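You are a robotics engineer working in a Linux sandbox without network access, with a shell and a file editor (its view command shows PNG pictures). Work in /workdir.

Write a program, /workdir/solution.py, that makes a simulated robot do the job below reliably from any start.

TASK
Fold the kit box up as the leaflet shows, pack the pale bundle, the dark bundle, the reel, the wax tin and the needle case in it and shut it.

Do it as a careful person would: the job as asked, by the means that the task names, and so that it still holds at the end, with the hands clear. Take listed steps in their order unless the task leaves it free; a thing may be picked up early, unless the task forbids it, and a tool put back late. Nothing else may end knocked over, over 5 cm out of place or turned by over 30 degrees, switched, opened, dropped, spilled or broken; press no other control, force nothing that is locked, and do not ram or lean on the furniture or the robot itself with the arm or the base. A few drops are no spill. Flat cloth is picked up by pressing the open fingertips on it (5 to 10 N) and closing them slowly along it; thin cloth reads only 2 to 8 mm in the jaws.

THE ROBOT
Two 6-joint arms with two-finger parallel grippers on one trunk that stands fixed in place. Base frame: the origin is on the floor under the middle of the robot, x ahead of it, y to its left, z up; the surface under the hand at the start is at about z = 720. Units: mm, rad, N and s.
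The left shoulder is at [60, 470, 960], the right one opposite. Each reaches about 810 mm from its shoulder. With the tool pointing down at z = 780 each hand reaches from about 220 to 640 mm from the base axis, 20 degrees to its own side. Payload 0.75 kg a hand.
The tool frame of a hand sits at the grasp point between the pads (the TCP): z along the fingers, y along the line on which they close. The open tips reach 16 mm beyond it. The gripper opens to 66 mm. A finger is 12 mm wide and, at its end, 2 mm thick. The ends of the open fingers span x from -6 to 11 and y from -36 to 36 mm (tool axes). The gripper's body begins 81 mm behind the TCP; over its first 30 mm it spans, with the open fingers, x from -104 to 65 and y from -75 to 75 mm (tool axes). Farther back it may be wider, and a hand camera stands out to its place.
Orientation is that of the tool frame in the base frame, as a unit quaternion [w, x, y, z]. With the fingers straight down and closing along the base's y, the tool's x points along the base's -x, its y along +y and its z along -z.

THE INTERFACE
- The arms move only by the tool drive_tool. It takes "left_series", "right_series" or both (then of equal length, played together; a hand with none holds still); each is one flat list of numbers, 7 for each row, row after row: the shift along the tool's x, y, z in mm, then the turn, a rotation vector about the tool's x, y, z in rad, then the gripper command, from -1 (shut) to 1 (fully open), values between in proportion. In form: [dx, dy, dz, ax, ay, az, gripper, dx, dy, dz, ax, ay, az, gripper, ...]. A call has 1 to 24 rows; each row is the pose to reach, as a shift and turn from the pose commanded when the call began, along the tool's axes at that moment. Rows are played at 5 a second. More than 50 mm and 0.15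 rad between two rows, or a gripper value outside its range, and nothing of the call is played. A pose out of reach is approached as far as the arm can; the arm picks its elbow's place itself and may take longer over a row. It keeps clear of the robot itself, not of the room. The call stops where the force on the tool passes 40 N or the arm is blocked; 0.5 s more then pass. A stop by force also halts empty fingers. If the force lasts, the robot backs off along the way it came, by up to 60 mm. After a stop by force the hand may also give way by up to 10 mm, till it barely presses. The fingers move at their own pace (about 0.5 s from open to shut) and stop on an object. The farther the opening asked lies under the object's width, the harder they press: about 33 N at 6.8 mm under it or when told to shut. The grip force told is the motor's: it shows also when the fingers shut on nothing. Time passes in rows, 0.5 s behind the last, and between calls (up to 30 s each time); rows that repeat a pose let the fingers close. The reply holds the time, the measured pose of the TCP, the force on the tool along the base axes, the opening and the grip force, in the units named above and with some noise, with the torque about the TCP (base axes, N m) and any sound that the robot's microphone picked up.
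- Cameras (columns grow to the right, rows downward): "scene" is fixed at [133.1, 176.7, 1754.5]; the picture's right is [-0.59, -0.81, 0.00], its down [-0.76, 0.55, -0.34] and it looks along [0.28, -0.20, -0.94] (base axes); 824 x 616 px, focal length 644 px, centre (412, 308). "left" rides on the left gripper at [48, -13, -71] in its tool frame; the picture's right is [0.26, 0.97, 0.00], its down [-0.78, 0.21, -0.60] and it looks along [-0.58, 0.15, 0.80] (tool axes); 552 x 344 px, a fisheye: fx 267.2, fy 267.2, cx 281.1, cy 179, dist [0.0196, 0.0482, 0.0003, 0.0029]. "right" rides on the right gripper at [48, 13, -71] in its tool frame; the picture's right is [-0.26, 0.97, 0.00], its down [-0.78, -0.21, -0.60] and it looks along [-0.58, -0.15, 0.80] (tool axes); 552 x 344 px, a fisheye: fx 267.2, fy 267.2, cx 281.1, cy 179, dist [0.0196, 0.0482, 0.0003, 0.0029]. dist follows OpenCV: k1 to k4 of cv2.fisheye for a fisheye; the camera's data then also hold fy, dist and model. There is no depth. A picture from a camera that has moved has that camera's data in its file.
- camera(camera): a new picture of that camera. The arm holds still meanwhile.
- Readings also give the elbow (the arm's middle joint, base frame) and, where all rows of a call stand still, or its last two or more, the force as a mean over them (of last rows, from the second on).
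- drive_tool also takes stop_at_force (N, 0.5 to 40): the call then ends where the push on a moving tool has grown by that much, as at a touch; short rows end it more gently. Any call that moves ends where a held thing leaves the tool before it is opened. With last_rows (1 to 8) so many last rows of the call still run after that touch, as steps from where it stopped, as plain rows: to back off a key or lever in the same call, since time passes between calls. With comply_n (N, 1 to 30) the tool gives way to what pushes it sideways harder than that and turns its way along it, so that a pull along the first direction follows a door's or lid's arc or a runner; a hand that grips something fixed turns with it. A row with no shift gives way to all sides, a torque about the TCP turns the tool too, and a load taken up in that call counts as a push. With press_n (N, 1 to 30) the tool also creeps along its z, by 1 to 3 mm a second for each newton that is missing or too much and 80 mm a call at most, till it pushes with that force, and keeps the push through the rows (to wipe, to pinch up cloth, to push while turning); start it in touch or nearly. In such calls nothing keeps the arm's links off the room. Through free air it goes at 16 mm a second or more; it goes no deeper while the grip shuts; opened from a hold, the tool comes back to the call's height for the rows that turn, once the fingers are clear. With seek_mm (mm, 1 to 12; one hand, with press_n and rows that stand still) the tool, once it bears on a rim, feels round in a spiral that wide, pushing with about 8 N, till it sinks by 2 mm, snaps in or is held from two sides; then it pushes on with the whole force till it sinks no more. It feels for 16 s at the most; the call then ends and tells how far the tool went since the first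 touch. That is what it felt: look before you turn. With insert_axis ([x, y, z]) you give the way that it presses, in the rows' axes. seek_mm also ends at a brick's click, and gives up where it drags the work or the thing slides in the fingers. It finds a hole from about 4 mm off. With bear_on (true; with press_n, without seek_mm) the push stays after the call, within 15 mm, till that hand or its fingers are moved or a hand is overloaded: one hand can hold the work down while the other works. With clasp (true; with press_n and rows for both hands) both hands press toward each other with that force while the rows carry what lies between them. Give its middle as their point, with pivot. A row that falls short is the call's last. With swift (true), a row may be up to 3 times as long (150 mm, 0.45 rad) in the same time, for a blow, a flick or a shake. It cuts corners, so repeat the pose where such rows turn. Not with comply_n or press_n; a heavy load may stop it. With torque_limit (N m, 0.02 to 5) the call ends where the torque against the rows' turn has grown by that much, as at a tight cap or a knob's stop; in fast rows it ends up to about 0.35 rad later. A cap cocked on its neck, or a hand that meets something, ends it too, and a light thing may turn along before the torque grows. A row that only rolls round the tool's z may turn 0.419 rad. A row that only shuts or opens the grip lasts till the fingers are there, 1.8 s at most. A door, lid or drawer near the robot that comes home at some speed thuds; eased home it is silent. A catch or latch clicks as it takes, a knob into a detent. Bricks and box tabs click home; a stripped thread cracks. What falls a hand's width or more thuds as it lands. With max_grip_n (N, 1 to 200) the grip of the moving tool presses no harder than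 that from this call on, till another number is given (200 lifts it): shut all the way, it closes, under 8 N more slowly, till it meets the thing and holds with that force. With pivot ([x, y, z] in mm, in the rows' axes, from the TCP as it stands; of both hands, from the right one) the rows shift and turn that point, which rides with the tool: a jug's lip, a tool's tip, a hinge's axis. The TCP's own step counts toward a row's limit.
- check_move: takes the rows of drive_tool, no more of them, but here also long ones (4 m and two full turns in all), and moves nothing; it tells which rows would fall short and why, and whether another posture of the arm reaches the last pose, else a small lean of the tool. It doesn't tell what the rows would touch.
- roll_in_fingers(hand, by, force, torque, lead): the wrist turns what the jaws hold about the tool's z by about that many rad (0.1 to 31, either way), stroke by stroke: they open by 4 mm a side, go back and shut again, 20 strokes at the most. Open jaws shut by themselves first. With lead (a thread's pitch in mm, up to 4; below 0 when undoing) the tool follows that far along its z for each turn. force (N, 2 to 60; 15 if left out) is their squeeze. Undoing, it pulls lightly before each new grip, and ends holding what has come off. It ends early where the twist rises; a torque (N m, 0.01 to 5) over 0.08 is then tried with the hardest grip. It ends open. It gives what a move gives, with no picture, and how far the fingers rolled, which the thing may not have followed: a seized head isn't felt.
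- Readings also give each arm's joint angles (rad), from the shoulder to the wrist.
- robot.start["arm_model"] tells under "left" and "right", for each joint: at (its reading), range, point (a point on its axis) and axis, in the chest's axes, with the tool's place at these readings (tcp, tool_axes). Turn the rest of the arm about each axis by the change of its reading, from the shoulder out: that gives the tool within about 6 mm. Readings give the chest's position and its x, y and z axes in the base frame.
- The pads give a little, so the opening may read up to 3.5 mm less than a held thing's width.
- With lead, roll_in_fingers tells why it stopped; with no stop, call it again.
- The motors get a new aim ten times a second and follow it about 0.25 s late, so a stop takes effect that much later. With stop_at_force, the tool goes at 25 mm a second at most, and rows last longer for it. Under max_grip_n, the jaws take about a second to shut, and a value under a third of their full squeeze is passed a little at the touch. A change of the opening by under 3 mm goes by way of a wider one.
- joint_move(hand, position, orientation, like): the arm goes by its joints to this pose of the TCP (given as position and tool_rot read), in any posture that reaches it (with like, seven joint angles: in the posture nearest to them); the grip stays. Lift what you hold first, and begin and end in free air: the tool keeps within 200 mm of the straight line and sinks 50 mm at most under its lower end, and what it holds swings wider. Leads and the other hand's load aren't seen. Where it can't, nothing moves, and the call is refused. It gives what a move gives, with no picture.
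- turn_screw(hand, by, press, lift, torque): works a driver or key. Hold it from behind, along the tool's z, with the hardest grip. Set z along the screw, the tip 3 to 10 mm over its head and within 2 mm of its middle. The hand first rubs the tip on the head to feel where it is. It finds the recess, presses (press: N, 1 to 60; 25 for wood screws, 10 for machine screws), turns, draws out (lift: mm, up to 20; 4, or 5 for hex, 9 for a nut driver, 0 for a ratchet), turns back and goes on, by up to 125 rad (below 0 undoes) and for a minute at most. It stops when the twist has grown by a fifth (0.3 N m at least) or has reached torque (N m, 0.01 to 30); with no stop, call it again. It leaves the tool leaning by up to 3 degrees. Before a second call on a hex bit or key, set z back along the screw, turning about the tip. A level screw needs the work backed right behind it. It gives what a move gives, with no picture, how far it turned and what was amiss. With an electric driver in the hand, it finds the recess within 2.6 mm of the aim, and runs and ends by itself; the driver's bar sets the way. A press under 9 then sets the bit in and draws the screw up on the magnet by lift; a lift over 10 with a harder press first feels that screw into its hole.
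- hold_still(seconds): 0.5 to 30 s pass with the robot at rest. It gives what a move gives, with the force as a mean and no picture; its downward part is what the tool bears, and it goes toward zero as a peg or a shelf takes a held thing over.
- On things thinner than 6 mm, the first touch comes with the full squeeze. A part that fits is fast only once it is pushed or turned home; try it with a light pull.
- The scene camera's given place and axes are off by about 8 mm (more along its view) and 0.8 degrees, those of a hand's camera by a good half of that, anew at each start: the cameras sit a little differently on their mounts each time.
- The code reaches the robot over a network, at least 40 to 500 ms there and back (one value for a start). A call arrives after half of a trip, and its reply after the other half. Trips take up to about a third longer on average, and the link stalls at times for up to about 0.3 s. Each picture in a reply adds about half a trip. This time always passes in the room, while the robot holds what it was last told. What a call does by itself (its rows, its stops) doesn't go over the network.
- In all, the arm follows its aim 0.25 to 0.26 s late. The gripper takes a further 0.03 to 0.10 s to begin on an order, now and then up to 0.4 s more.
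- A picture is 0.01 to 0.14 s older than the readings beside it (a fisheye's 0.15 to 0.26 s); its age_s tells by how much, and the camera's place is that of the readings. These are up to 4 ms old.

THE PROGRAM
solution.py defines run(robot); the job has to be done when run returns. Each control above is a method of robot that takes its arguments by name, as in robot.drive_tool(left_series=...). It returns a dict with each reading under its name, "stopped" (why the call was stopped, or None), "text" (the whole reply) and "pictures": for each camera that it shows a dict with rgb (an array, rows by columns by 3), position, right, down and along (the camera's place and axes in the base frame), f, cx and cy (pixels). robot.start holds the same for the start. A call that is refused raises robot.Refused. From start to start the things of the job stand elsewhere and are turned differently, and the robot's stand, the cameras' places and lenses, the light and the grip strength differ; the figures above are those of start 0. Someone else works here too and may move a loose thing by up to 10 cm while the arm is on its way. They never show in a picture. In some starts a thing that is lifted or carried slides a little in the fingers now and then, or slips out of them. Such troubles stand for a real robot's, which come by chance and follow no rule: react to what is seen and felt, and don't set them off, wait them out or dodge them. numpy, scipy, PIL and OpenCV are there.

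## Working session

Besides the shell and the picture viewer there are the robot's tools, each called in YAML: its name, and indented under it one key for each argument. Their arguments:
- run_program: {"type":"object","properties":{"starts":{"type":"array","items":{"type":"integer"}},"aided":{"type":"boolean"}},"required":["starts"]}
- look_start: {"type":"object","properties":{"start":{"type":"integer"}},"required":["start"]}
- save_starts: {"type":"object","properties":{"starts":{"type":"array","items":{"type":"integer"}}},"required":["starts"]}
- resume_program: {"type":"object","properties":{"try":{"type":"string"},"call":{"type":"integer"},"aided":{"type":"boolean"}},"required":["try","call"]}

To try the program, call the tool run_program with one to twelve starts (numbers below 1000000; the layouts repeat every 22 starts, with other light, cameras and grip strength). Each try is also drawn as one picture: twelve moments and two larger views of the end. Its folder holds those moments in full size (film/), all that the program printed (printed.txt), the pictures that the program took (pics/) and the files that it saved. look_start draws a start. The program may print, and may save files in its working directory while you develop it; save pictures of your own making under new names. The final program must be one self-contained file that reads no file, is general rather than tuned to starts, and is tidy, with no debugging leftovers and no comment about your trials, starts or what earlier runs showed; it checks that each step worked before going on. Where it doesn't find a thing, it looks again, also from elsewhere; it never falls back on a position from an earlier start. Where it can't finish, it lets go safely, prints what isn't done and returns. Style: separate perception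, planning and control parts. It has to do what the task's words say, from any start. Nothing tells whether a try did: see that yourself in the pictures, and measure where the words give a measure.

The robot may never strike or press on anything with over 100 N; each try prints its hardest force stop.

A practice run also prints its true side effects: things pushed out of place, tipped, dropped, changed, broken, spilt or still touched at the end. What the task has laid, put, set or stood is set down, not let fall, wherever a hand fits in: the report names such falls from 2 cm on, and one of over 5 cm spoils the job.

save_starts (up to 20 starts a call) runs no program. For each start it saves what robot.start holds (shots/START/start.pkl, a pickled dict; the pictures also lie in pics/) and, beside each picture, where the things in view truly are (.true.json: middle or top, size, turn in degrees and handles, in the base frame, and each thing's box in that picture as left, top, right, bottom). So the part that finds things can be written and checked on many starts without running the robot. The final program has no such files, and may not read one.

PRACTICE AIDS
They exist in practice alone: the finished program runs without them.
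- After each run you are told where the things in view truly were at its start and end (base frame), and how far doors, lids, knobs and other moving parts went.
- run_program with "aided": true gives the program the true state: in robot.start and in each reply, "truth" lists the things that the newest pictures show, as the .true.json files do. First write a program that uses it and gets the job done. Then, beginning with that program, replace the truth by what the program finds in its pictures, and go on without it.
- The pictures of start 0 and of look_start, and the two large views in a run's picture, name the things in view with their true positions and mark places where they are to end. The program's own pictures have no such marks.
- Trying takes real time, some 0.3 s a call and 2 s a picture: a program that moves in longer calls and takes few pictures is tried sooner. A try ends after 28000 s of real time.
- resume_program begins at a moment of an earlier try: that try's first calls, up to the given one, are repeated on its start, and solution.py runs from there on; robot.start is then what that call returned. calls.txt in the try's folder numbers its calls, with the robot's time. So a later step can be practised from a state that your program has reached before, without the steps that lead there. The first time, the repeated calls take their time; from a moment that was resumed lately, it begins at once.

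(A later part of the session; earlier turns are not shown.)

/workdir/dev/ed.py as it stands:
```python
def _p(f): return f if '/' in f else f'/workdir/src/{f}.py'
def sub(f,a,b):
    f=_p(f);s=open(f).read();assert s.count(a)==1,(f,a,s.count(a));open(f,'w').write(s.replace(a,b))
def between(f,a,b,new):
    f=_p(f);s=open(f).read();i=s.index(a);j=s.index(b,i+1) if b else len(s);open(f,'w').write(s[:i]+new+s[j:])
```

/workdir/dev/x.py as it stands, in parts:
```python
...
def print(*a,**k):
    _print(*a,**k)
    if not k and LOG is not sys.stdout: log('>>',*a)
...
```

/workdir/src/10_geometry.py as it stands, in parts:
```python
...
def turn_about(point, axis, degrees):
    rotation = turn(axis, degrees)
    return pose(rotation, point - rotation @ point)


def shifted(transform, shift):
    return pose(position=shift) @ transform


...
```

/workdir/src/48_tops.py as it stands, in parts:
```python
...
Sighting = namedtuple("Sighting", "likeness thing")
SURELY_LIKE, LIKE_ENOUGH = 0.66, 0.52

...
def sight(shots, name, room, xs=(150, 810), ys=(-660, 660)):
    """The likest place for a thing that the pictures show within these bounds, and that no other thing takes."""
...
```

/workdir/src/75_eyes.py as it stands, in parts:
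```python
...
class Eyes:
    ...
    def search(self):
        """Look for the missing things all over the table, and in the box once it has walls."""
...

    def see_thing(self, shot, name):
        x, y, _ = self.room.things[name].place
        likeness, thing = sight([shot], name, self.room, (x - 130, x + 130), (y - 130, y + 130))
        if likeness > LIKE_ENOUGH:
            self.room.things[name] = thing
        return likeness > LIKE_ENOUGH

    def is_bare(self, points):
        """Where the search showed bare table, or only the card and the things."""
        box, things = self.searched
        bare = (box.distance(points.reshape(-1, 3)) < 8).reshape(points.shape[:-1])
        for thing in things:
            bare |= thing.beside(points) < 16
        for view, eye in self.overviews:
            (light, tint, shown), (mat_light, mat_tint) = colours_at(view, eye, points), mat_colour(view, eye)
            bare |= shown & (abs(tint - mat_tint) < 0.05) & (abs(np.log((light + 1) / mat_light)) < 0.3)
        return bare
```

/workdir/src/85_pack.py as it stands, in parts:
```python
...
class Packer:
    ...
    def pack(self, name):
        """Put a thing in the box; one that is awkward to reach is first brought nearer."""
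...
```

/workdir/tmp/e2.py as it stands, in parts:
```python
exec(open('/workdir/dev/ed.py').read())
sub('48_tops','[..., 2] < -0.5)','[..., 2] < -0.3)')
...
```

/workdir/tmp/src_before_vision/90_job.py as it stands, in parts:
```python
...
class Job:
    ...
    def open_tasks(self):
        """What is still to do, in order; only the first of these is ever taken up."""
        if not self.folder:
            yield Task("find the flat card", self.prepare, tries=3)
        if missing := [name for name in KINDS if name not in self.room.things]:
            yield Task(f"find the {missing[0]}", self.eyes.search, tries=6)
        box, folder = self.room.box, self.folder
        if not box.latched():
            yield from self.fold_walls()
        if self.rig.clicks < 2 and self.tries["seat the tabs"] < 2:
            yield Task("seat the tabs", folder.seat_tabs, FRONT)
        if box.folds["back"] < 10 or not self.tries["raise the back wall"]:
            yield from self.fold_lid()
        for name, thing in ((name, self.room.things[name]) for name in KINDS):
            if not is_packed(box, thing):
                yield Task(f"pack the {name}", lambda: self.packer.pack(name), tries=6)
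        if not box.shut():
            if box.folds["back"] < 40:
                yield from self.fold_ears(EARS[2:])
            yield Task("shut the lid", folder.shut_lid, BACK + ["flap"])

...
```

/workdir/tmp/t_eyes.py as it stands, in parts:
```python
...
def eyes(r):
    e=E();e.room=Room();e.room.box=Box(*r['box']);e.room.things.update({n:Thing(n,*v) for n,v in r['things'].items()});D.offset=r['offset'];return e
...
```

```bash
cd /workdir; cat > tmp/e3.py <<'E'
exec(open('/workdir/dev/ed.py').read())
sub('48_tops','SURELY_LIKE, LIKE_ENOUGH = 0.66, 0.52','SURELY_LIKE, LIKE_ENOUGH, FAINTLY_LIKE = 0.66, 0.52, 0.38')
between('75_eyes','    def see_thing(self, shot, name):','    def is_bare','''    def see_thing(self, shot, name):
        """Glare can pale a top, so a faint likeness will do where the thing is expected."""
        x, y, _ = self.room.things[name].place
        likeness, thing = sight([shot], name, self.room, (x - 130, x + 130), (y - 130, y + 130))
        found = thing and likeness > (FAINTLY_LIKE if np.linalg.norm(thing.place[:2] - (x, y)) < 10 else LIKE_ENOUGH)
        if found:
            self.room.things[name] = thing
        return found

''')
sub('90_job','self.eyes.search, tries=6)','self.eyes.search, tries=8)')
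sub('90_job','self.packer.pack(name), tries=6)','self.packer.pack(name), tries=8)')
E
python3 tmp/e3.py; cat src/10_geometry.py src/30_arm.py src/70_control.py
```

```text
"""Fold the kit box as its leaflet shows, pack the five things and shut it.

Units are mm, N and degrees unless a name says otherwise; joint angles are in rad.
Poses are 4 x 4 matrices.
"""
import contextlib
import copy
import functools
import itertools
from collections import Counter, namedtuple

import cv2
import numpy as np
from scipy.spatial.transform import Rotation


# ======================================================================================
# Geometry
# ======================================================================================

TABLE = 720.0
HANDS = ("left", "right")
EX, EY, EZ = np.eye(3)


class Setback(Exception):
    """A step went otherwise than planned; it may be tried again."""


class Trouble(Exception):
    """A step did not work and cannot be put right."""


def other(hand):
    return HANDS[hand == "left"]


def vec(*values):
    return np.array(values, float)


def unit(v):
    v = np.asarray(v, float)
    return v / (np.linalg.norm(v, axis=-1, keepdims=True) + 1e-12)


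def sind(degrees):
    return np.sin(np.radians(degrees))


def cosd(degrees):
    return np.cos(np.radians(degrees))


def wrap(degrees, period=360.0):
    return (degrees + period / 2) % period - period / 2


def spin(rotation_vector):
    return cv2.Rodrigues(np.asarray(rotation_vector, float))[0]


def turn(axis, degrees):
    return spin(unit(axis) * np.radians(degrees))


def rotation_vector(rotation):
    return Rotation.from_matrix(rotation).as_rotvec()


def pose(rotation=np.eye(3), position=(0, 0, 0)):
    result = np.eye(4)
    result[:3, :3], result[:3, 3] = rotation, position
    return result


def turn_about(point, axis, degrees):
    rotation = turn(axis, degrees)
    return pose(rotation, point - rotation @ point)


def shifted(transform, shift):
    return pose(position=shift) @ transform


def raised(transform, height):
    return shifted(transform, height * EZ)


def backed(tool, distance):
    return shifted(tool, -distance * tool[:3, 2])


def part_of(step, share):
    return pose(spin(rotation_vector(step[:3, :3]) * share), step[:3, 3] * share)


def nudge(six):
    """Pose of a shift (first three numbers) and a turn in degrees (last three)."""
    return pose(spin(np.radians(six[3:])), six[:3])


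def carry(transform, points):
    return np.asarray(points, float) @ transform[:3, :3].T + transform[:3, 3]


def inverse(transform):
    return np.linalg.inv(transform)


def twists(transform):
    """Motions (columns: speed at the origin, turn) of a frame per mm along and per degree about its axes."""
    axes, origin = transform[:3, :3], transform[:3, 3]
    turns = np.radians(axes)
    return np.block([[axes, np.cross(origin, turns.T).T], [np.zeros((3, 3)), turns]])


def on_table(place):
    """Pose of something that lies on the table at (x, y, yaw)."""
    return pose(turn(EZ, place[2]), (place[0], place[1], TABLE))


def place_change(start, end):
    return np.r_[end[:2] - start[:2], wrap(end[2] - start[2])]
# ======================================================================================
# The arms: kinematics, and how the true arm differs from its readings
# ======================================================================================

TIP = vec(3.5, 0.0, 16.0)
OPEN, FINGER_BALLS = 66.0, 36
USED_JOINTS = [0, 1, 3, 4, 5, 6]


def reported_pose(reply, hand):
    w, x, y, z = reply[hand + "_tool_rot"]
    return pose(Rotation.from_quat([x, y, z, w]).as_matrix(), reply[hand + "_position"])


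def aim(direction, closing, point, at=TIP):
    """Tool pose with the fingers along `direction`, closing along `closing`, and the tool's point `at` on `point`."""
    z = unit(direction)
    y = unit(closing - z * (z @ closing))
    axes = np.stack([np.cross(y, z), y, z], axis=1)
    return pose(axes, point - axes @ at)


def camera_pose(picture):
    axes = np.stack([picture["right"], picture["down"], picture["along"]], axis=1)
    return pose(Rotation.from_matrix(axes).as_matrix(), picture["position"])


def hand_balls(side):
    """Balls (x, y, z, radius) that cover the shut hand, and how each moves along y per mm of opening."""
    balls = []
    for s in SIGNS:
        for depth, count in ((2, 3), (7, 3), (14, 3), (24, 3), (37, 2), (54, 2), (76, 2)):
            radius = 1.5 + 0.165 * depth
            balls += [(x, s * (0.09 * depth + radius - 0.5), 16 - depth, radius, s / 2)
                      for x in np.linspace(radius - 1.25 - 0.36 * min(depth, 60), 8.25 + 0.2 * depth - radius, count)]
    balls += [(x, y, -96, 16, 0) for x in (-10, 10) for y in np.linspace(-64, 64, 7)]
    balls += [(0, 0, z, 31, 0) for z in (-125, -150, -175, -200)]
    balls += [(x, y, z, 17, 0) for x, z in ((-90, -108), (-72, -118), (-97, -122), (-45, -125)) for y in (-11, 11)]
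    balls += [(54, -13 * side, -78, 13, 0), (36, -13 * side, -92, 12, 0)]
    return np.array(balls)[:, :4], np.array(balls)[:, 4:] * (0, 1, 0, 0)


class Arm:
    """Joints: heading, lean of the upper arm from upright, bend of the elbow, and the wrist's roll, pitch and spin.

    `errors` holds the joints' zero errors (degrees), then a nudge of the shoulder and one of the camera's mount.
    """

    SPREAD = vec(1, 1, 1, 2.5, 2.5, 3, 6, 6, 5, 0.4, 0.4, 0.4, 4, 4, 4, 0.5, 0.5, 0.5)
    TOOL_AXES = pose(np.array([[0, 0, 1], [0, 1, 0], [-1, 0, 0]]))
    LOW = vec(-3.0, -1.55, 0.25, -2.95, 0.2, -2.95)
    HIGH = vec(3.0, 1.36, 2.8, 2.95, 2.1, 2.95)
    MASSES = ((1, (0, 0, 208), 0.79), (2, (105, 0, 0), 0.32), (3, (-48, 0, 0), 0.41), (4, (47, 0, 0), 0.115),
              (5, (90, 0, 15), 0.7))

    def __init__(self, hand, start):
        model = start["arm_model"][hand]
        points = np.array(model["point"])[USED_JOINTS]
        self.side = 1 if hand == "left" else -1
        self.shoulder = points[1] + start["chest position"]
        self.upper, self.fore, self.hand = (np.linalg.norm(a - b) for a, b in (
            (points[2], points[1]), (points[4], points[2]), (points[4], model["tcp"])))
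        self.mount = inverse(reported_pose(start, hand)) @ camera_pose(start["pictures"][hand])
        self.errors = np.zeros(18)
        self.balls, self.spread = hand_balls(self.side)

    def links(self, q):
        """Frames at the six joints and at the tool, as the robot believes them."""
        steps = ((EZ, q[0], self.shoulder), (EY, q[1], 0 * EX), (EY, q[2] - np.pi / 2, self.upper * EZ),
                 (EX, q[3], self.fore * EX), (EY, q[4], 0 * EX), (EX, q[5], 0 * EX))
        frames = list(itertools.accumulate((pose(spin(axis * angle), shift) for axis, angle, shift in steps), np.matmul))
        return frames + [frames[-1] @ pose(position=self.hand * EX) @ self.TOOL_AXES]

    @staticmethod
    def joint_axes(frames):
        return np.array([frame[:3, k] for frame, k in zip(frames, (2, 1, 1, 0, 1, 0))])

    def solve(self, tool, near=None):
        """Joint angles for a believed tool pose; the wrist's pitch is positive unless `near` is closer to its twin."""
        wrist = tool[:3, 3] - self.hand * tool[:3, 2] - self.shoulder
        span = np.linalg.norm(wrist)
        lift, bend = np.arccos(np.clip([
            (self.upper ** 2 + span ** 2 - self.fore ** 2) / (2 * self.upper * span),
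            (span ** 2 - self.upper ** 2 - self.fore ** 2) / (2 * self.upper * self.fore)], -1, 1))
        heading, lean = np.arctan2(wrist[1], wrist[0]), np.arccos(wrist[2] / span) - lift
        m = (spin(EZ * heading) @ spin(EY * (lean + bend - np.pi / 2))).T @ tool[:3, :3] @ self.TOOL_AXES[:3, :3].T
        q = vec(heading, lean, bend, np.arctan2(m[1, 0], -m[2, 0]), np.arccos(np.clip(m[0, 0], -1, 1)),
                np.arctan2(m[0, 1], m[0, 2]))
        if near is None:
            return q
        twins = np.array([q, q * [1, 1, 1, 1, -1, 1] + [0, 0, 0, np.pi, 0, np.pi]])
        twins = near + wrap(twins - near, 2 * np.pi)
        return twins[np.argmin(abs(twins - near).sum(1))]

    def seat(self):
        return pose(position=self.shoulder) @ nudge(self.errors[6:12]) @ pose(position=-self.shoulder)

    def true_links(self, q):
        seat = self.seat()
        return [seat @ frame for frame in self.links(q + np.radians(self.errors[:6]))]

    def true_tool(self, q):
        return self.true_links(q)[-1]

    def true_mount(self):
        return pose(position=self.errors[12:15]) @ self.mount @ nudge(np.r_[0, 0, 0, self.errors[15:]])

    def joints_for(self, tool, near=None):
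        """The readings at which the true tool has this pose."""
        zero = np.radians(self.errors[:6])
        return self.solve(inverse(self.seat()) @ tool, None if near is None else near + zero) - zero

    def margin(self, q):
        """How far (rad) the nearest joint is from the end of its comfortable range."""
        return min((q - self.LOW).min(), (self.HIGH - q).min())

    def body(self, q, opening):
        """Balls (x, y, z, radius) that cover the hand and the forearm."""
        frames, balls = self.true_links(q), self.balls + opening * self.spread
        forearm = np.linspace(frames[4][:3, 3], frames[2][:3, 3], 9)[1:]
        return np.r_[np.c_[carry(frames[-1], balls[:, :3]), balls[:, 3]], np.c_[forearm, np.full(8, 32)]]

    def parts(self, q, opening):
        """Groups of balls that cover the two fingers, then the rest of the hand, the forearm and the upper arm."""
        frames, body = self.true_links(q), self.body(q, opening)
        joints = np.array([(*frames[k][:3, 3], radius) for k, radius in ((4, 34), (2, 42), (1, 48))])
        return np.split(body[:-8], [FINGER_BALLS // 2, FINGER_BALLS, FINGER_BALLS + 14]) + [joints[:2], joints[1:]]

    def torques(self, frames, point, force):
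        """Joint torques (N m) of a force at a point of the hand."""
        levers = point - np.array([frame[:3, 3] for frame in frames[:6]])
        return (np.cross(levers, force) * self.joint_axes(frames)).sum(1) / 1000

    def weight(self, frames):
        """Joint torques of the arm's own weight."""
        total = np.zeros(6)
        for link, offset, mass in self.MASSES:
            total[:link + 1] += self.torques(frames, carry(frames[link], offset), -9.81 * mass * EZ)[:link + 1]
        return total

    def true_camera(self, reported):
        """True pose of the hand's camera from the reported one, and its motion per unit of each error."""
        frames = self.true_links(self.solve(reported @ inverse(self.mount)))
        camera = frames[-1] @ self.true_mount()
        turns = np.radians(self.joint_axes(frames))
        joints = np.r_[np.cross([frame[:3, 3] for frame in frames[:6]], turns).T, turns.T]
        seat = twists(pose(position=frames[0][:3, 3]))
        return camera, np.c_[joints, seat, twists(frames[-1])[:, :3], twists(camera)[:, 3:]]


class SceneCamera:
    SPREAD = vec(8, 8, 14, 0.8, 0.8, 0.8)

    def __init__(self):
        self.errors = np.zeros(6)

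    def true_camera(self, reported):
        camera = reported @ nudge(self.errors)
        return camera, twists(camera)


# ======================================================================================
# Control: driving the arms
# ======================================================================================

Aim = namedtuple("Aim", "joints opening push")


class Drive:
    """One arm's commands. Its joints sag and stick, so each command leads the angles that are wanted."""

    SAG = np.radians(vec(0, 0.142, 0.12, 0, 0, 0))
    FRICTION = np.radians(vec(0.1, 0.3, 0.48, 0.2, 0.25, 0.22))
    LOAD_FRICTION = np.radians(vec(0, 0.075, 0, 0, 0, 0))
    STIFFNESS = vec(60, 300, 300, 40, 50, 30)

    def __init__(self, arm, joints):
        self.arm = arm
        self.aim = Aim(joints, OPEN, NO_PUSH)
        self.command, self.known = None, False
        self.sense = np.zeros(6)
        self.trim = np.zeros((2, 6))

    def advance(self, goal):
        """The believed tool pose to command so that the arm comes to the next aim."""
        self.sense = np.clip(self.sense + (goal.joints - self.aim.joints) / np.radians(0.03), -1, 1)
        self.aim = goal
        frames = self.arm.links(goal.joints)
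        weight = self.arm.weight(frames)
        lead = (0.85 * self.sense * (self.FRICTION + self.LOAD_FRICTION * abs(weight)) - self.SAG * weight
                + (self.trim[1] * (1 + self.sense) + self.trim[0] * (1 - self.sense)) / 2
                + self.arm.torques(frames, carry(frames[-1], TIP), goal.push) / self.STIFFNESS)
        return self.arm.links(goal.joints + lead)[-1]

    def lose_track(self, joints, tool):
        """After a stop the command lies about where the tool is."""
        self.aim, self.command, self.known = Aim(joints, self.aim.opening, NO_PUSH), tool, False

    def learn(self, joints, gain):
        """Take up what a free move fell short by."""
        short = self.aim.joints - joints
        self.trim = np.clip(self.trim + gain * short * np.array([self.sense < -0.9, self.sense > 0.9]), -0.012, 0.012)


class Rig:
    """Both arms, moved in the room's true coordinates."""

    def __init__(self, robot):
        self.robot, self.reply, self.room = robot, robot.start, Room()
        self.clicks, self.laden = 0, None
        self.arms = {hand: Arm(hand, robot.start) for hand in HANDS}
        self.drives = {hand: Drive(arm, arm.solve(reported_pose(self.reply, hand))) for hand, arm in self.arms.items()}

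    def joints(self, hand):
        return self.arms[hand].solve(reported_pose(self.reply, hand), self.drives[hand].aim.joints)

    def tool(self, hand):
        """Where the tool is."""
        return self.arms[hand].true_tool(self.joints(hand))

    def goal(self, hand):
        """Where the tool was last sent."""
        return self.arms[hand].true_tool(self.drives[hand].aim.joints)

    def lag(self, hand):
        return carry(self.tool(hand), TIP) - carry(self.goal(hand), TIP)

    def width(self, hand):
        return self.reply[hand + "_grip_width"]

    def anchor(self, hand):
        """Make the commanded pose known: rows are relative to it, and a stop changes it."""
        drive = self.drives[hand]
        command = drive.advance(drive.aim._replace(joints=self.joints(hand), push=NO_PUSH))
        x, y, z, w = Rotation.from_matrix(command[:3, :3]).as_quat().tolist()
        try:
            self.reply = self.robot.joint_move(hand=hand, position=command[:3, 3].tolist(), orientation=[w, x, y, z],
                                               like=list(self.reply[hand + "_joint angles"]))
        except self.robot.Refused:
            return
        drive.command, drive.known = command, True

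    def play(self, aims, **options):
        """Play each hand's aims, five a second."""
        rows = self._commands(aims)
        for first in range(0, len(rows), 24):
            series, before = {hand + "_series": [] for hand in aims}, {hand: self.drives[hand].command for hand in aims}
            for hand in aims:
                drive, origin = self.drives[hand], inverse(before[hand])
                for drive.command, opening in (row[hand] for row in rows[first:first + 24]):
                    step, grip = origin @ drive.command, np.clip(2 * opening / OPEN - 1, -1, 1)
                    series[hand + "_series"] += np.r_[step[:3, 3], rotation_vector(step[:3, :3]), grip].tolist()
            try:
                self.reply = self.robot.drive_tool(**series, **options)
            except self.robot.Refused as refusal:
                for hand in aims:
                    self.drives[hand].lose_track(self.joints(hand), before[hand])
                raise Setback(f"a move was refused: {refusal}")
            self.clicks += self.reply["text"].count("click")
            if self.reply["stopped"] or "short by" in self.reply["text"]:
                for hand in HANDS:
                    self.drives[hand].lose_track(self.joints(hand), reported_pose(self.reply, hand))
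                raise Setback(f"a move was cut short: {self.reply['stopped'] or 'out of reach'}")

    def _commands(self, aims):
        """Each row's commanded pose and opening for each hand; rows that would step too far are split."""
        last, rows = {hand: self.drives[hand].command for hand in aims}, []
        for k in range(max(len(series) for series in aims.values())):
            goals = {hand: series[min(k, len(series) - 1)] for hand, series in aims.items()}
            steps = {hand: inverse(last[hand]) @ self.drives[hand].advance(goal) for hand, goal in goals.items()}
            parts = 1 + int(max(max(np.linalg.norm(step[:3, 3]) / 47, np.linalg.norm(rotation_vector(step[:3, :3])) / 0.14)
                                for step in steps.values()))
            rows += [{hand: (last[hand] @ part_of(steps[hand], (part + 1) / parts), goals[hand].opening) for hand in aims}
                     for part in range(parts)]
            last = {hand: rows[-1][hand][0] for hand in aims}
        return rows

    def line(self, hand, *steps):
        """Aims along straight lines through the steps."""
        arm, aims = self.arms[hand], [self.drives[hand].aim]
        for step in steps:
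            last = aims[-1]
            previous = arm.true_tool(last.joints)
            start, shift = carry(previous, TIP), carry(step.tool, TIP) - carry(previous, TIP)
            rotation = rotation_vector(previous[:3, :3].T @ step.tool[:3, :3])
            opening = last.opening if step.opening is None else step.opening
            count = 1 + int(max(np.linalg.norm(shift) / step.pace, np.linalg.norm(rotation) / min(0.11, step.pace / 60),
                                np.linalg.norm(step.push - last.push) / 9))
            for share in np.arange(1, count + 1) / count:
                axes = previous[:3, :3] @ spin(rotation * share)
                aims.append(Aim(arm.joints_for(pose(axes, start + shift * share - axes @ TIP), aims[-1].joints),
                                last.opening + (opening - last.opening) * share,
                                last.push + (step.push - last.push) * share))
        return aims[1:]

    def swing(self, hand, postures, opening):
        """Aims along straight lines in joint space."""
        arm, joints = self.arms[hand], [self.drives[hand].aim.joints]
        for posture in postures:
            tools = [arm.links(q)[-1] for q in np.linspace(joints[-1], posture, 13)]
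            steps = [inverse(a) @ b for a, b in zip(tools, tools[1:])]
            rows = max(max(np.linalg.norm(step[:3, 3]) / 32, np.linalg.norm(rotation_vector(step[:3, :3])) / 0.1)
                       for step in steps)
            joints += list(np.linspace(joints[-1], posture, int(12 * rows) + 2)[1:])
        return [Aim(q, opening, NO_PUSH) for q in joints[1:]]

    def move(self, hand, *steps, **options):
        self.play({hand: self.line(hand, *steps)}, **options)

    def accept(self, hand):
        """Take where a hand has got to as where it was sent."""
        self.drives[hand].aim = self.drives[hand].aim._replace(joints=self.joints(hand))

    def body(self, hand):
        last = self.drives[hand].aim
        return self.arms[hand].body(last.joints, last.opening)

    def travel(self, hand, posture, opening=None):
        """Go through free air to a posture."""
        if not self.drives[hand].known:
            self.anchor(hand)
        last = self.drives[hand].aim
        opening = last.opening if opening is None else opening
        if abs(posture - last.joints).max() > 1e-3 or opening != last.opening:
            route = plan_route(self.arms[hand], last.joints, posture, opening, self.room, self.body(other(hand)))
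            self.play({hand: self.swing(hand, route, opening)})

    def approach(self, hand, tool, opening, height=70.0, gap=8.0):
        """Come from above to hover `gap` mm over a pose."""
        self.travel(hand, self.arms[hand].joints_for(raised(tool, height)), opening)
        self.move(hand, Step(raised(tool, gap), pace=16))
        self.settle(hand)

    def rise(self, hand, height=70.0):
        self.move(hand, Step(raised(self.tool(hand), 6), pace=6), Step(raised(self.tool(hand), height)))

    def retire(self, hand):
        self.travel(hand, resting_posture(self.arms[hand]))

    def settle(self, hand, within=0.7):
        """Bring a free hand to where it was sent."""
        drive = self.drives[hand]
        for _ in range(4):
            if np.linalg.norm(self.lag(hand)) < within:
                break
            goal, joints = drive.aim, self.joints(hand)
            drive.learn(joints, 0.6)
            drive.aim = goal._replace(joints=joints)
            self.play({hand: [goal, goal]})

    def look(self, camera):
        if camera in HANDS:
            self.play({camera: [self.drives[camera].aim] * 2})
        return View(camera, self.robot.camera(camera=camera)["pictures"][camera])

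    def withdraw(self):
        """After a setback: set down what is held, let go of the card and take both hands away."""
        hands = sorted(HANDS, key=lambda hand: -self.tool(hand)[2, 3])
        if self.laden:
            self._set_down()
        for hand in hands:
            if abs(self.joints(hand) - resting_posture(self.arms[hand])).max() > 0.1:
                with contextlib.suppress(Setback):
                    self._back_off(hand)
        for hand in hands:
            self.retire(hand)

    def _set_down(self):
        hand, self.laden = self.laden, None
        self.accept(hand)
        tool = self.tool(hand)
        for drop in np.arange(6, tool[2, 3] - TABLE - 16, 6):
            if self.width(hand) < 10 or self.lag(hand)[2] > 8:
                break
            self.move(hand, Step(raised(tool, -drop), pace=6))

    def _back_off(self, hand):
        self.accept(hand)
        tool = raised(self.tool(hand), 2)
        away = raised(backed(tool, 45), 10)
        self.move(hand, Step(tool), *[Step(tool, opening=np.clip(self.width(hand) + 12, 24, OPEN))] * 4)
        self.move(hand, Step(away, pace=8), Step(raised(away, max(0, TABLE + 150 - away[2, 3]))))
```

```bash
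cd /workdir; cat src/80_fold.py; cat > dev/unused.py <<'E'
import ast,glob,re,collections
s=''.join(open(f).read()+'\n\n' for f in sorted(glob.glob('/workdir/src/*.py')));t=ast.parse(s)
loads=collections.Counter(n.id for n in ast.walk(t) if isinstance(n,ast.Name) and isinstance(n.ctx,ast.Load))+collections.Counter(n.attr for n in ast.walk(t) if isinstance(n,ast.Attribute) and isinstance(n.ctx,ast.Load))
for n in ast.walk(t):
    if isinstance(n,(ast.FunctionDef,ast.ClassDef)) and not loads[n.name] and not n.name.startswith('__'): print('def',n.name)
    if isinstance(n,ast.alias) and not loads[(n.asname or n.name).split('.')[0]]: print('import',n.name)
    if isinstance(n,ast.Name) and isinstance(n.ctx,ast.Store) and not loads[n.id] and n.id!='_': print('name',n.id)
    if isinstance(n,ast.Attribute) and isinstance(n.ctx,ast.Store) and not loads[n.attr]: print('attr',n.attr)
    if isinstance(n,ast.FunctionDef):
        L={m.id for m in ast.walk(n) if isinstance(m,ast.Name) and isinstance(m.ctx,ast.Load)}
        for a in [a.arg for a in n.args.args]+[m.id for m in ast.walk(n) if isinstance(m,ast.Name) and isinstance(m.ctx,ast.Store)]:
            if a not in L and a not in('self','_'): print('local',n.name,a)
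names=[n.name for n in t.body if isinstance(n,(ast.FunctionDef,ast.ClassDef))]+[m.id for n in t.body if isinstance(n,ast.Assign) for g in n.targets for m in ast.walk(g) if isinstance(m,ast.Name)]
print('twice',[k for k,v in collections.Counter(names).items() if v>1]);print('longest',max(map(len,s.split('\n'))),sum(len(l)>130 for l in s.split('\n')))
print([l.strip() for l in s.split('\n') if re.search(r'^\s*#(?! ===)|  # ',l)])
E
python3 dev/unused.py
```

```text
# ======================================================================================
# Control: folding
# ======================================================================================

class Folder:
    """Works the card with both hands: mostly one holds it down while the other folds."""

    HOLD = 22.0

    def __init__(self, rig, eyes):
        self.rig, self.eyes, self.room = rig, eyes, rig.room
        self.front_hand = front_hand(self.box)
        self.lid_hand = other(self.front_hand)

    @property
    def box(self):
        return self.room.box

    def sparing_all(self, but=()):
        return self.room.sparing(name for name in self.box.standing() if name not in but)

    def on_card(self, hand, xs, ys):
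        return [step for x in xs for y in ys for step in pressing_poses(self.rig.arms[hand], self.box.point(x, y, THICK))]

    def press(self, hand, step, force):
        """Come down to a step, shut the fingers and stand them on the card."""
        rig = self.rig
        rig.approach(hand, step.tool, step.opening)
        if step.opening:
            rig.move(hand, Step(step.tool, pace=4), *[Step(step.tool, opening=0.0)] * 4)
        rig.move(hand, Step(step.tool, -2 * EZ, pace=4), Step(step.tool, -9 * EZ))
        rig.accept(hand)
        rig.move(hand, Step(raised(rig.tool(hand), -0.3), -force * EZ))

    def drag(self, place):
        """Slide the card over the table under a finger of each hand; the one that it turns about presses less."""
        rig, hands, room = self.rig, (self.front_hand, self.lid_hand), self.sparing_all()
        start, change = self.box.place.copy(), place_change(self.box.place, place)
        spots = (-40, 200) if not self.box.standing() else (10, 200) if self.box.folds["back"] < 8 else (-30, 50)
        motion = on_table(place) @ inverse(on_table(start))
        holds = [[step for step in self.on_card(hand, [0], [y]) if rig.arms[hand].margin(rig.arms[hand].joints_for(motion @ step.tool)) > 0.05]
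                 or self.on_card(hand, [0], [y]) for hand, y in zip(hands, spots)]
        first, second = plan_team(*(rig.arms[hand] for hand in hands), room, lambda step: [step], holds[1], holds[0])
        ways = np.array([np.linalg.norm((motion @ step.tool - step.tool)[:3, 3]) for step in (first, second)])
        count, aims = 2 + int((np.linalg.norm(change[:2]) + 3.5 * abs(change[2])) / 10), {}
        for hand, step, force in zip(hands, (first, second), 3 + 8 * ways / ways.max()):
            self.press(hand, step, force)
            held = inverse(on_table(start)) @ rig.goal(hand)
            tools = [on_table(start + change * share) @ held for share in np.linspace(0, 1, count)]
            aims[hand] = [Aim(rig.arms[hand].joints_for(b), 0.0, 4 * unit(carry(b, TIP) - carry(a, TIP)) - force * EZ)
                          for a, b in zip(tools, tools[1:])]
        self.room.move_box(place)
        rig.play(aims)
        for _ in range(4):
            lags = {hand: rig.lag(hand) * (1, 1, 0) for hand in hands}
            if max(np.linalg.norm(lag) for lag in lags.values()) < 5:
                break
            rig.play({hand: [rig.drives[hand].aim._replace(push=rig.drives[hand].aim.push - 0.3 * lag)] * 2
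                      for hand, lag in lags.items()})
        rig.play({hand: rig.line(hand, Step(raised(rig.tool(hand), 6), pace=6), Step(raised(rig.tool(hand), 70)))
                  for hand in hands})
        for hand in hands:
            rig.retire(hand)

    def stroke(self, hand, *steps):
        """Move one hand while the other, which holds the card down, leans against its push."""
        aims, held = self.rig.line(hand, *steps), self.rig.drives[other(hand)].aim
        counter = [held._replace(push=-0.5 * goal.push * (1, 1, 0) - self.HOLD * EZ) for goal in aims]
        self.rig.play({hand: aims, other(hand): counter})

    def follow(self, hand, steps, stages, sag=np.inf):
        """Play a stroke in stages, pushing harder or less hard by how far the hand trails or leads."""
        correction = np.zeros(3)
        for stage in np.array_split(np.arange(len(steps)), min(stages, len(steps))):
            self.stroke(hand, *[steps[k]._replace(push=steps[k].push + correction) for k in stage])
            if self.rig.lag(hand)[2] < -sag:
                raise Setback("the card does not give way")
            correction = np.clip(correction - vec(0.25, 0.25, 0.8) * self.rig.lag(hand), vec(-4, -4, -8), 4)

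    def team_up(self, hand, plan, holds, panels):
        """Bring one hand over the start of its stroke on these panels and the other to one of the holds; gives the style."""
        rig = self.rig
        style, hold = plan_team(rig.arms[hand], rig.arms[other(hand)], self.sparing_all(panels), plan, holds)
        self.press(other(hand), hold, self.HOLD)
        rig.approach(hand, plan(style)[0].tool, plan(style)[0].opening)
        return style

    def let_go(self, hand, opening=None):
        rig, holder = self.rig, other(hand)
        rig.rise(hand, 60)
        rig.retire(hand)
        if opening:
            rig.accept(holder)
            rig.move(holder, Step(rig.tool(holder)), *[Step(rig.tool(holder), opening=opening)] * 4)
        rig.rise(holder, 70)
        rig.retire(holder)

    def catch_edge(self, hand, style, crease, edge, steps):
        """Slide the outer pad over the table against an edge that lies flat, and carry that along the steps."""
        rig, touch = self.rig, hook_step(style, crease, edge, 0, 0)
        rig.move(hand, hook_step(style, crease, edge, 6, 0, -4 * EZ), hook_step(style, crease, edge, 6, 0, -11 * EZ))
        for shove in (8, 10, 12, 14, 16):
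            rig.accept(hand)
            self.stroke(hand, Step(shifted(rig.tool(hand), -1.5 * crease.out), -shove * crease.out - (6 if shove < 12 else 2) * EZ))
            if (rig.tool(hand) - touch.tool)[:3, 3] @ crease.out < 1.0:
                break
        offset = carry(rig.tool(hand), TIP) - carry(touch.tool, TIP)
        rig.accept(hand)
        self.stroke(hand, *[step._replace(tool=shifted(step.tool, offset)) for step in steps])
        self.stroke(hand, Step(raised(rig.goal(hand), 5), pace=12), hook_step(style, crease, edge, 10, 30)._replace(pace=12))

    def lift_edge(self, hand, name, offset, holds):
        """Raise a flat panel by its edge, `offset` along the card from its middle, till a finger fits under it."""
        def plan(style, catch=CATCHES[0]):
            crease = Crease(self.box, name, offset)
            return [hook_step(style, crease, crease.edge(), 6, 2)] + lift_steps(style, crease, catch)

        if self.box.folds[name] >= LIFTED:
            return
        style = self.team_up(hand, plan, holds, [name] + ears_of(name))
        for catch in CATCHES:
            if (crease := Crease(self.box, name, offset)).rest < LIFTED:
                self.catch_edge(hand, style, crease, crease.edge(), plan(style, catch)[1:])
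                self.eyes.glance(hand, name)
        self.let_go(hand)
        if self.box.folds[name] < LIFTED:
            raise Setback("the card's edge did not come up")

    def sweep(self, hand, name, offset, holds, angle, wait=0.0):
        """Carry a lifted panel over to this angle, keep it there for a while and let it spring back."""
        crease = Crease(self.box, name, offset)

        def plan(style):
            hook = hook_step(style, crease, crease.edge(), 6, max(2, crease.edge()[2] - TABLE - 14))
            return [hook] + [sweep_step(style, crease, value) for value in (70, 110, angle)]

        style = self.team_up(hand, plan, holds, [name] + ears_of(name))
        self.rig.move(hand, plan(style)[0])
        self.follow(hand, [sweep_step(style, crease, value) for value in [*np.linspace(crease.rest, angle, 12), *[angle] * 3]], 5)
        if wait:
            self.rig.robot.hold_still(seconds=wait)
        self.box.folds[name] = crease.rest = crease.rest_after(angle)
        back = [sweep_step(style, crease, value) for value in np.linspace(angle, crease.rest - 10, 5)[1:]]
        self.stroke(hand, *[step._replace(pace=10) for step in back[:-1]], back[-1]._replace(push=NO_PUSH))
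        self.let_go(hand)

    def fold_side(self, name):
        """The hold lies about in line with the lifting finger, or the card would turn."""
        hand, sign, again = self.front_hand, name[1], self.box.folds[name] > 60
        offset, x, y = (0, -45, 25) if self.box.faces_robot(sign) else (-25, -15, 0)
        self.lift_edge(hand, name, offset, self.on_card(self.lid_hand, [x * sign], [y]))
        self.sweep(hand, name, -30, self.on_card(self.lid_hand, (-45 * sign, -20 * sign), (15, 45)), 157 + 3 * again, 6 + 6 * again)

    def fold_wing(self, name):
        sign, again = name[1], self.box.folds[name] > 60
        if self.box.faces_robot(sign):
            self.lift_edge(self.front_hand, name, -18, self.on_card(self.lid_hand, [-45 * sign], (215, 225)))
        else:
            self.lift_edge(self.lid_hand, name, 25, self.on_card(self.front_hand, (-20 * sign, -45 * sign), (205, 220)))
        holds = self.on_card(self.front_hand, (-25 * sign, -50 * sign), (175, 195))
        self.sweep(self.lid_hand, name, 35, holds, 163, 3 + 9 * again)

    def fold_flap(self):
        """The flap is folded only so far that it will spring against the front wall and hold the lid shut."""
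        hand, holds = self.lid_hand, self.on_card(self.front_hand, [0], (160, 185))
        self.lift_edge(hand, "flap", 0, holds)
        self.sweep(hand, "flap", 0, holds, 103)

    def fold_ear(self, name):
        """One hand clamps the side wall, the other folds its ear."""
        side, back, again = PANELS[name].parent, name[0] == "back ear", self.box.folds[name] > 60
        hand, clamped = self.lid_hand if back else self.front_hand, self.box.folded({side: CLAMPED})
        overfold = 172 if back or again else 163
        holds = [step for y in (0, 14, 28) for step in clamping_poses(
            Crease(self.box, side), self.box.point(side[1] * SIDE_X, -y if back else y, THICK))]
        touched = [side, name] + [ear for ear in ears_of(side) if abs(self.box.folds[ear]) < 12]
        style = self.team_up(hand, lambda style: sum(ear_steps(style, clamped, name, overfold)[:2], []), holds, touched)
        circle, squeeze, retreat = ear_steps(style, clamped, name, overfold)
        self.follow(hand, circle, 3)
        self.box.folds[name] = 94.0
        self.stroke(hand, *squeeze, *squeeze[-1:] * (1 + 10 * back))
        self.stroke(hand, *retreat)
        self.let_go(hand, 40.0)

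    def raise_front(self):
        hand, crease = self.front_hand, Crease(self.box, "front")
        style = self.team_up(hand, lambda style: [hook_step(style, crease, self.box.edge(FRONT), 6, 2)]
                             + front_rise_steps(style, self.box), self.on_card(self.lid_hand, [0], (0, 25)), FRONT + EARS[:2])
        for catch in CATCHES:
            if self.box.edge(FRONT)[2] < TABLE + 10:
                steps = front_lift_steps(style, self.box, catch)
                self.catch_edge(hand, style, Crease(self.box, "front"), self.box.edge(FRONT), steps)
                self.eyes.glance(hand, "front")
        if (edge := self.box.edge(FRONT))[2] >= TABLE + 10:
            height = max(2, edge[2] - TABLE - 16)
            self.rig.move(hand, hook_step(style, crease, edge, 10, height + 25), hook_step(style, crease, edge, 6, height))
            steps = front_rise_steps(style, self.box)
            self.follow(hand, steps, 3)
            self.box.folds.update(zip(FRONT, (45.0, 5.0, 5.0)))
            self.stroke(hand, *[step._replace(push=NO_PUSH) for step in steps[-2::-1]], steps[0]._replace(push=NO_PUSH))
        self.let_go(hand)

    def roll_over(self):
        """Roll the inner wall over the front ears and push its tabs to their slots."""
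        rig, hand, box = self.rig, self.front_hand, self.box
        style = self.team_up(hand, lambda style: roll_up_steps(style, box) + roll_down_steps(style, box, 40),
                             self.on_card(other(hand), [0], (45, 60)), FRONT + EARS[:2] + [("tab", s) for s in SIGNS])
        self.follow(hand, roll_up_steps(style, box), 3)
        radius = 39.5 + rig.lag(hand) @ box.way(0, sind(66), cosd(66))
        self.follow(hand, roll_down_steps(style, box, radius), 6)
        for step in roll_home_steps(style, box):
            self.stroke(hand, step, step)
        box.folds.update(WALLED)
        rig.accept(hand)
        self.stroke(hand, Step(shifted(rig.tool(hand), box.way(0, 8)), pace=3))
        self.let_go(hand)

    def seat_tabs(self):
        """Press on the ridge till the tabs click home."""
        rig, hand = self.rig, self.front_hand
        self.press(hand, easiest_step(rig.arms[hand], self.room, ridge_poses(self.box)), 12)
        for force in (18, 24):
            rig.move(hand, *[Step(rig.goal(hand), -force * EZ)] * 2)
        rig.rise(hand)
        rig.retire(hand)

    def lift_lid(self):
        """Crease the back wall, so that the lid stays off the table."""
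        rig, hand = self.rig, self.lid_hand
        style = self.team_up(hand, lambda style: flap_steps(style, self.box), self.on_card(self.front_hand, [0], (-40, -20, 0)),
                             ["flap"] + BACK + WINGS)
        over, around, grip, *steps = flap_steps(style, self.box)
        rig.move(hand, over, around, *[grip] * 4)
        self.box.folds.update(back=19.0, lid=10.0)
        self.follow(hand, steps, 4, 9)
        self.stroke(hand, *steps[-2:-5:-1])
        self.stroke(hand, *[steps[-4]._replace(opening=50.0)] * 3)
        self.let_go(hand)

    def shut_lid(self):
        """One hand brings the lid over; the other holds the box, then guides the flap in behind the front wall."""
        rig, hand, holder, box = self.rig, self.lid_hand, self.front_hand, self.box
        arm, helper = rig.arms[hand], rig.arms[holder]

        def plan(style):
            return raising_steps(style, box) + [lid_step(style, box, (90, 80))]

        style = easiest(arm, self.room, plan, SHUTTING_STYLES)
        for _ in range(2):
            tuck = easiest_step(helper, self.room, tucking_poses(box), stroke_body(arm, plan(style)[-1:]))
            style = easiest(arm, self.room, plan, SHUTTING_STYLES, stroke_body(helper, [tuck]))
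        hold = max(ridge_poses(box, 40), key=lambda step: np.trace(step.tool[:3, :3].T @ tuck.tool[:3, :3]))
        steps = raising_steps(style, box)
        self.press(holder, hold, 18)
        rig.approach(hand, shifted(steps[0].tool, box.way(0, 50)), 0.0, 30, 0)
        box.folds.update(back=60.0, lid=30.0)
        for step in steps:
            rig.move(hand, step)
            if np.linalg.norm(rig.lag(hand)) > 18:
                raise Setback("the lid does not rise freely")
        rig.move(holder, Step(shifted(rig.tool(holder), box.way(0, -3, 6)), pace=6), Step(shifted(hold.tool, box.way(0, -45, 10))))
        rig.move(hand, lid_step(style, box, (90, 62)), lid_step(style, box, (90, 70)))
        self._tuck_flap(style, tuck.tool)
        for lid, force in ((85, 5), (90, 6), (90, 12)):
            rig.move(hand, *[lid_step(style, box, (90, lid), force)] * 2)
        box.folds.update(back=89.0, lid=92.0, flap=87.0)
        rig.move(hand, Step(raised(lid_step(style, box, (90, 90)).tool, 12), pace=4))
        rig.rise(hand, 70)
        rig.retire(hand)
        rig.retire(holder)

    def _tuck_flap(self, style, tuck):
        rig, hand, holder, box = self.rig, self.lid_hand, self.front_hand, self.box
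        rig.move(holder, Step(shifted(tuck, box.way(0, -42, 4))))
        rig.settle(holder)
        extra = np.zeros(2)
        for gap, force in ((24, 1), (16, 2), (8, 3), (0, 4), (0, 4)):
            push = box.way(0, force + extra[0], extra[1])
            rig.play({hand: rig.line(hand, lid_step(style, box, (90, 70), 1.5 + force)),
                      holder: rig.line(holder, Step(shifted(tuck, box.way(0, -gap, 7.5)), push, pace=5))})
            extra = np.clip(extra - vec(0.15 * rig.lag(holder) @ box.way(0, 1), 0.2 * rig.lag(holder)[2]), 0, 3)
        rig.move(holder, Step(tuck, box.way(0, 4 + extra[0] / 2, -10), pace=3))
        if tucked := rig.lag(holder) @ box.way(0, 1) > -3:
            for lid in (75, 80):
                rig.move(hand, lid_step(style, box, (90, lid), 5))
            tucked = rig.lag(hand)[2] < 4.5
        rig.move(holder, Step(shifted(rig.tool(holder), box.way(0, -6, 5)), pace=5), Step(shifted(rig.tool(holder), box.way(0, -70, 30))))
        if not tucked:
            self._let_lid_up(style)
            raise Setback("the flap does not go in behind the front wall")

    def _let_lid_up(self, style):
        """Go back with the lid and the back wall as they spring up."""
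        self.rig.move(self.lid_hand, *[lid_step(style, self.box, folds, 0) for folds in ((88, 58), (75, 48), (58, 42), (45, 35))])
def turn_about
twice []
longest 143 12
['# Geometry', "# The card: its panels as they lie flat (x across, y toward the lid, origin under the floor's middle)", '# The things to pack, and the leaflet', '# The arms: kinematics, and how the true arm differs from its readings', '# Perception: pictures and edges', '# Perception: calibration against the flat card', '# Perception: finding the card and the leaflet', '# Perception: where the card lies and how far its panels are folded', '# Perception: the things, known by their tops', '# Planning: ways through the room', "# Planning: the hands' poses and strokes on the card", '# Planning: where things go, and how they are carried there', '# Control: driving the arms', '# Control: looking', '# Control: folding', '# Control: moving the things', '# The job: look, do the first step that is not done, and look again']
```

```bash
cd /workdir; cat > tmp/e4.py <<'E'
exec(open('/workdir/dev/ed.py').read())
between('10_geometry','def turn_about(','def shifted(','')
E
python3 tmp/e4.py; ls tmp | grep -i leaf; ls -d runs/* | head -8; awk 'length>130{print FILENAME": "FNR": "length}' src/*.py
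```

```text
leaf.png
t_leaf.py
runs/002_start1
runs/004_start6
runs/005_start15
runs/006_start14
runs/006_start15
runs/006_start9
runs/007_start15
runs/007_start9
src/40_vision.py: 116: 132
src/47_folds.py: 34: 133
src/47_folds.py: 46: 140
src/47_folds.py: 80: 137
src/47_folds.py: 99: 132
src/65_strokes.py: 58: 135
src/80_fold.py: 41: 143
src/80_fold.py: 104: 132
src/80_fold.py: 152: 132
src/80_fold.py: 261: 131
src/80_fold.py: 287: 138
src/85_pack.py: 22: 136
```

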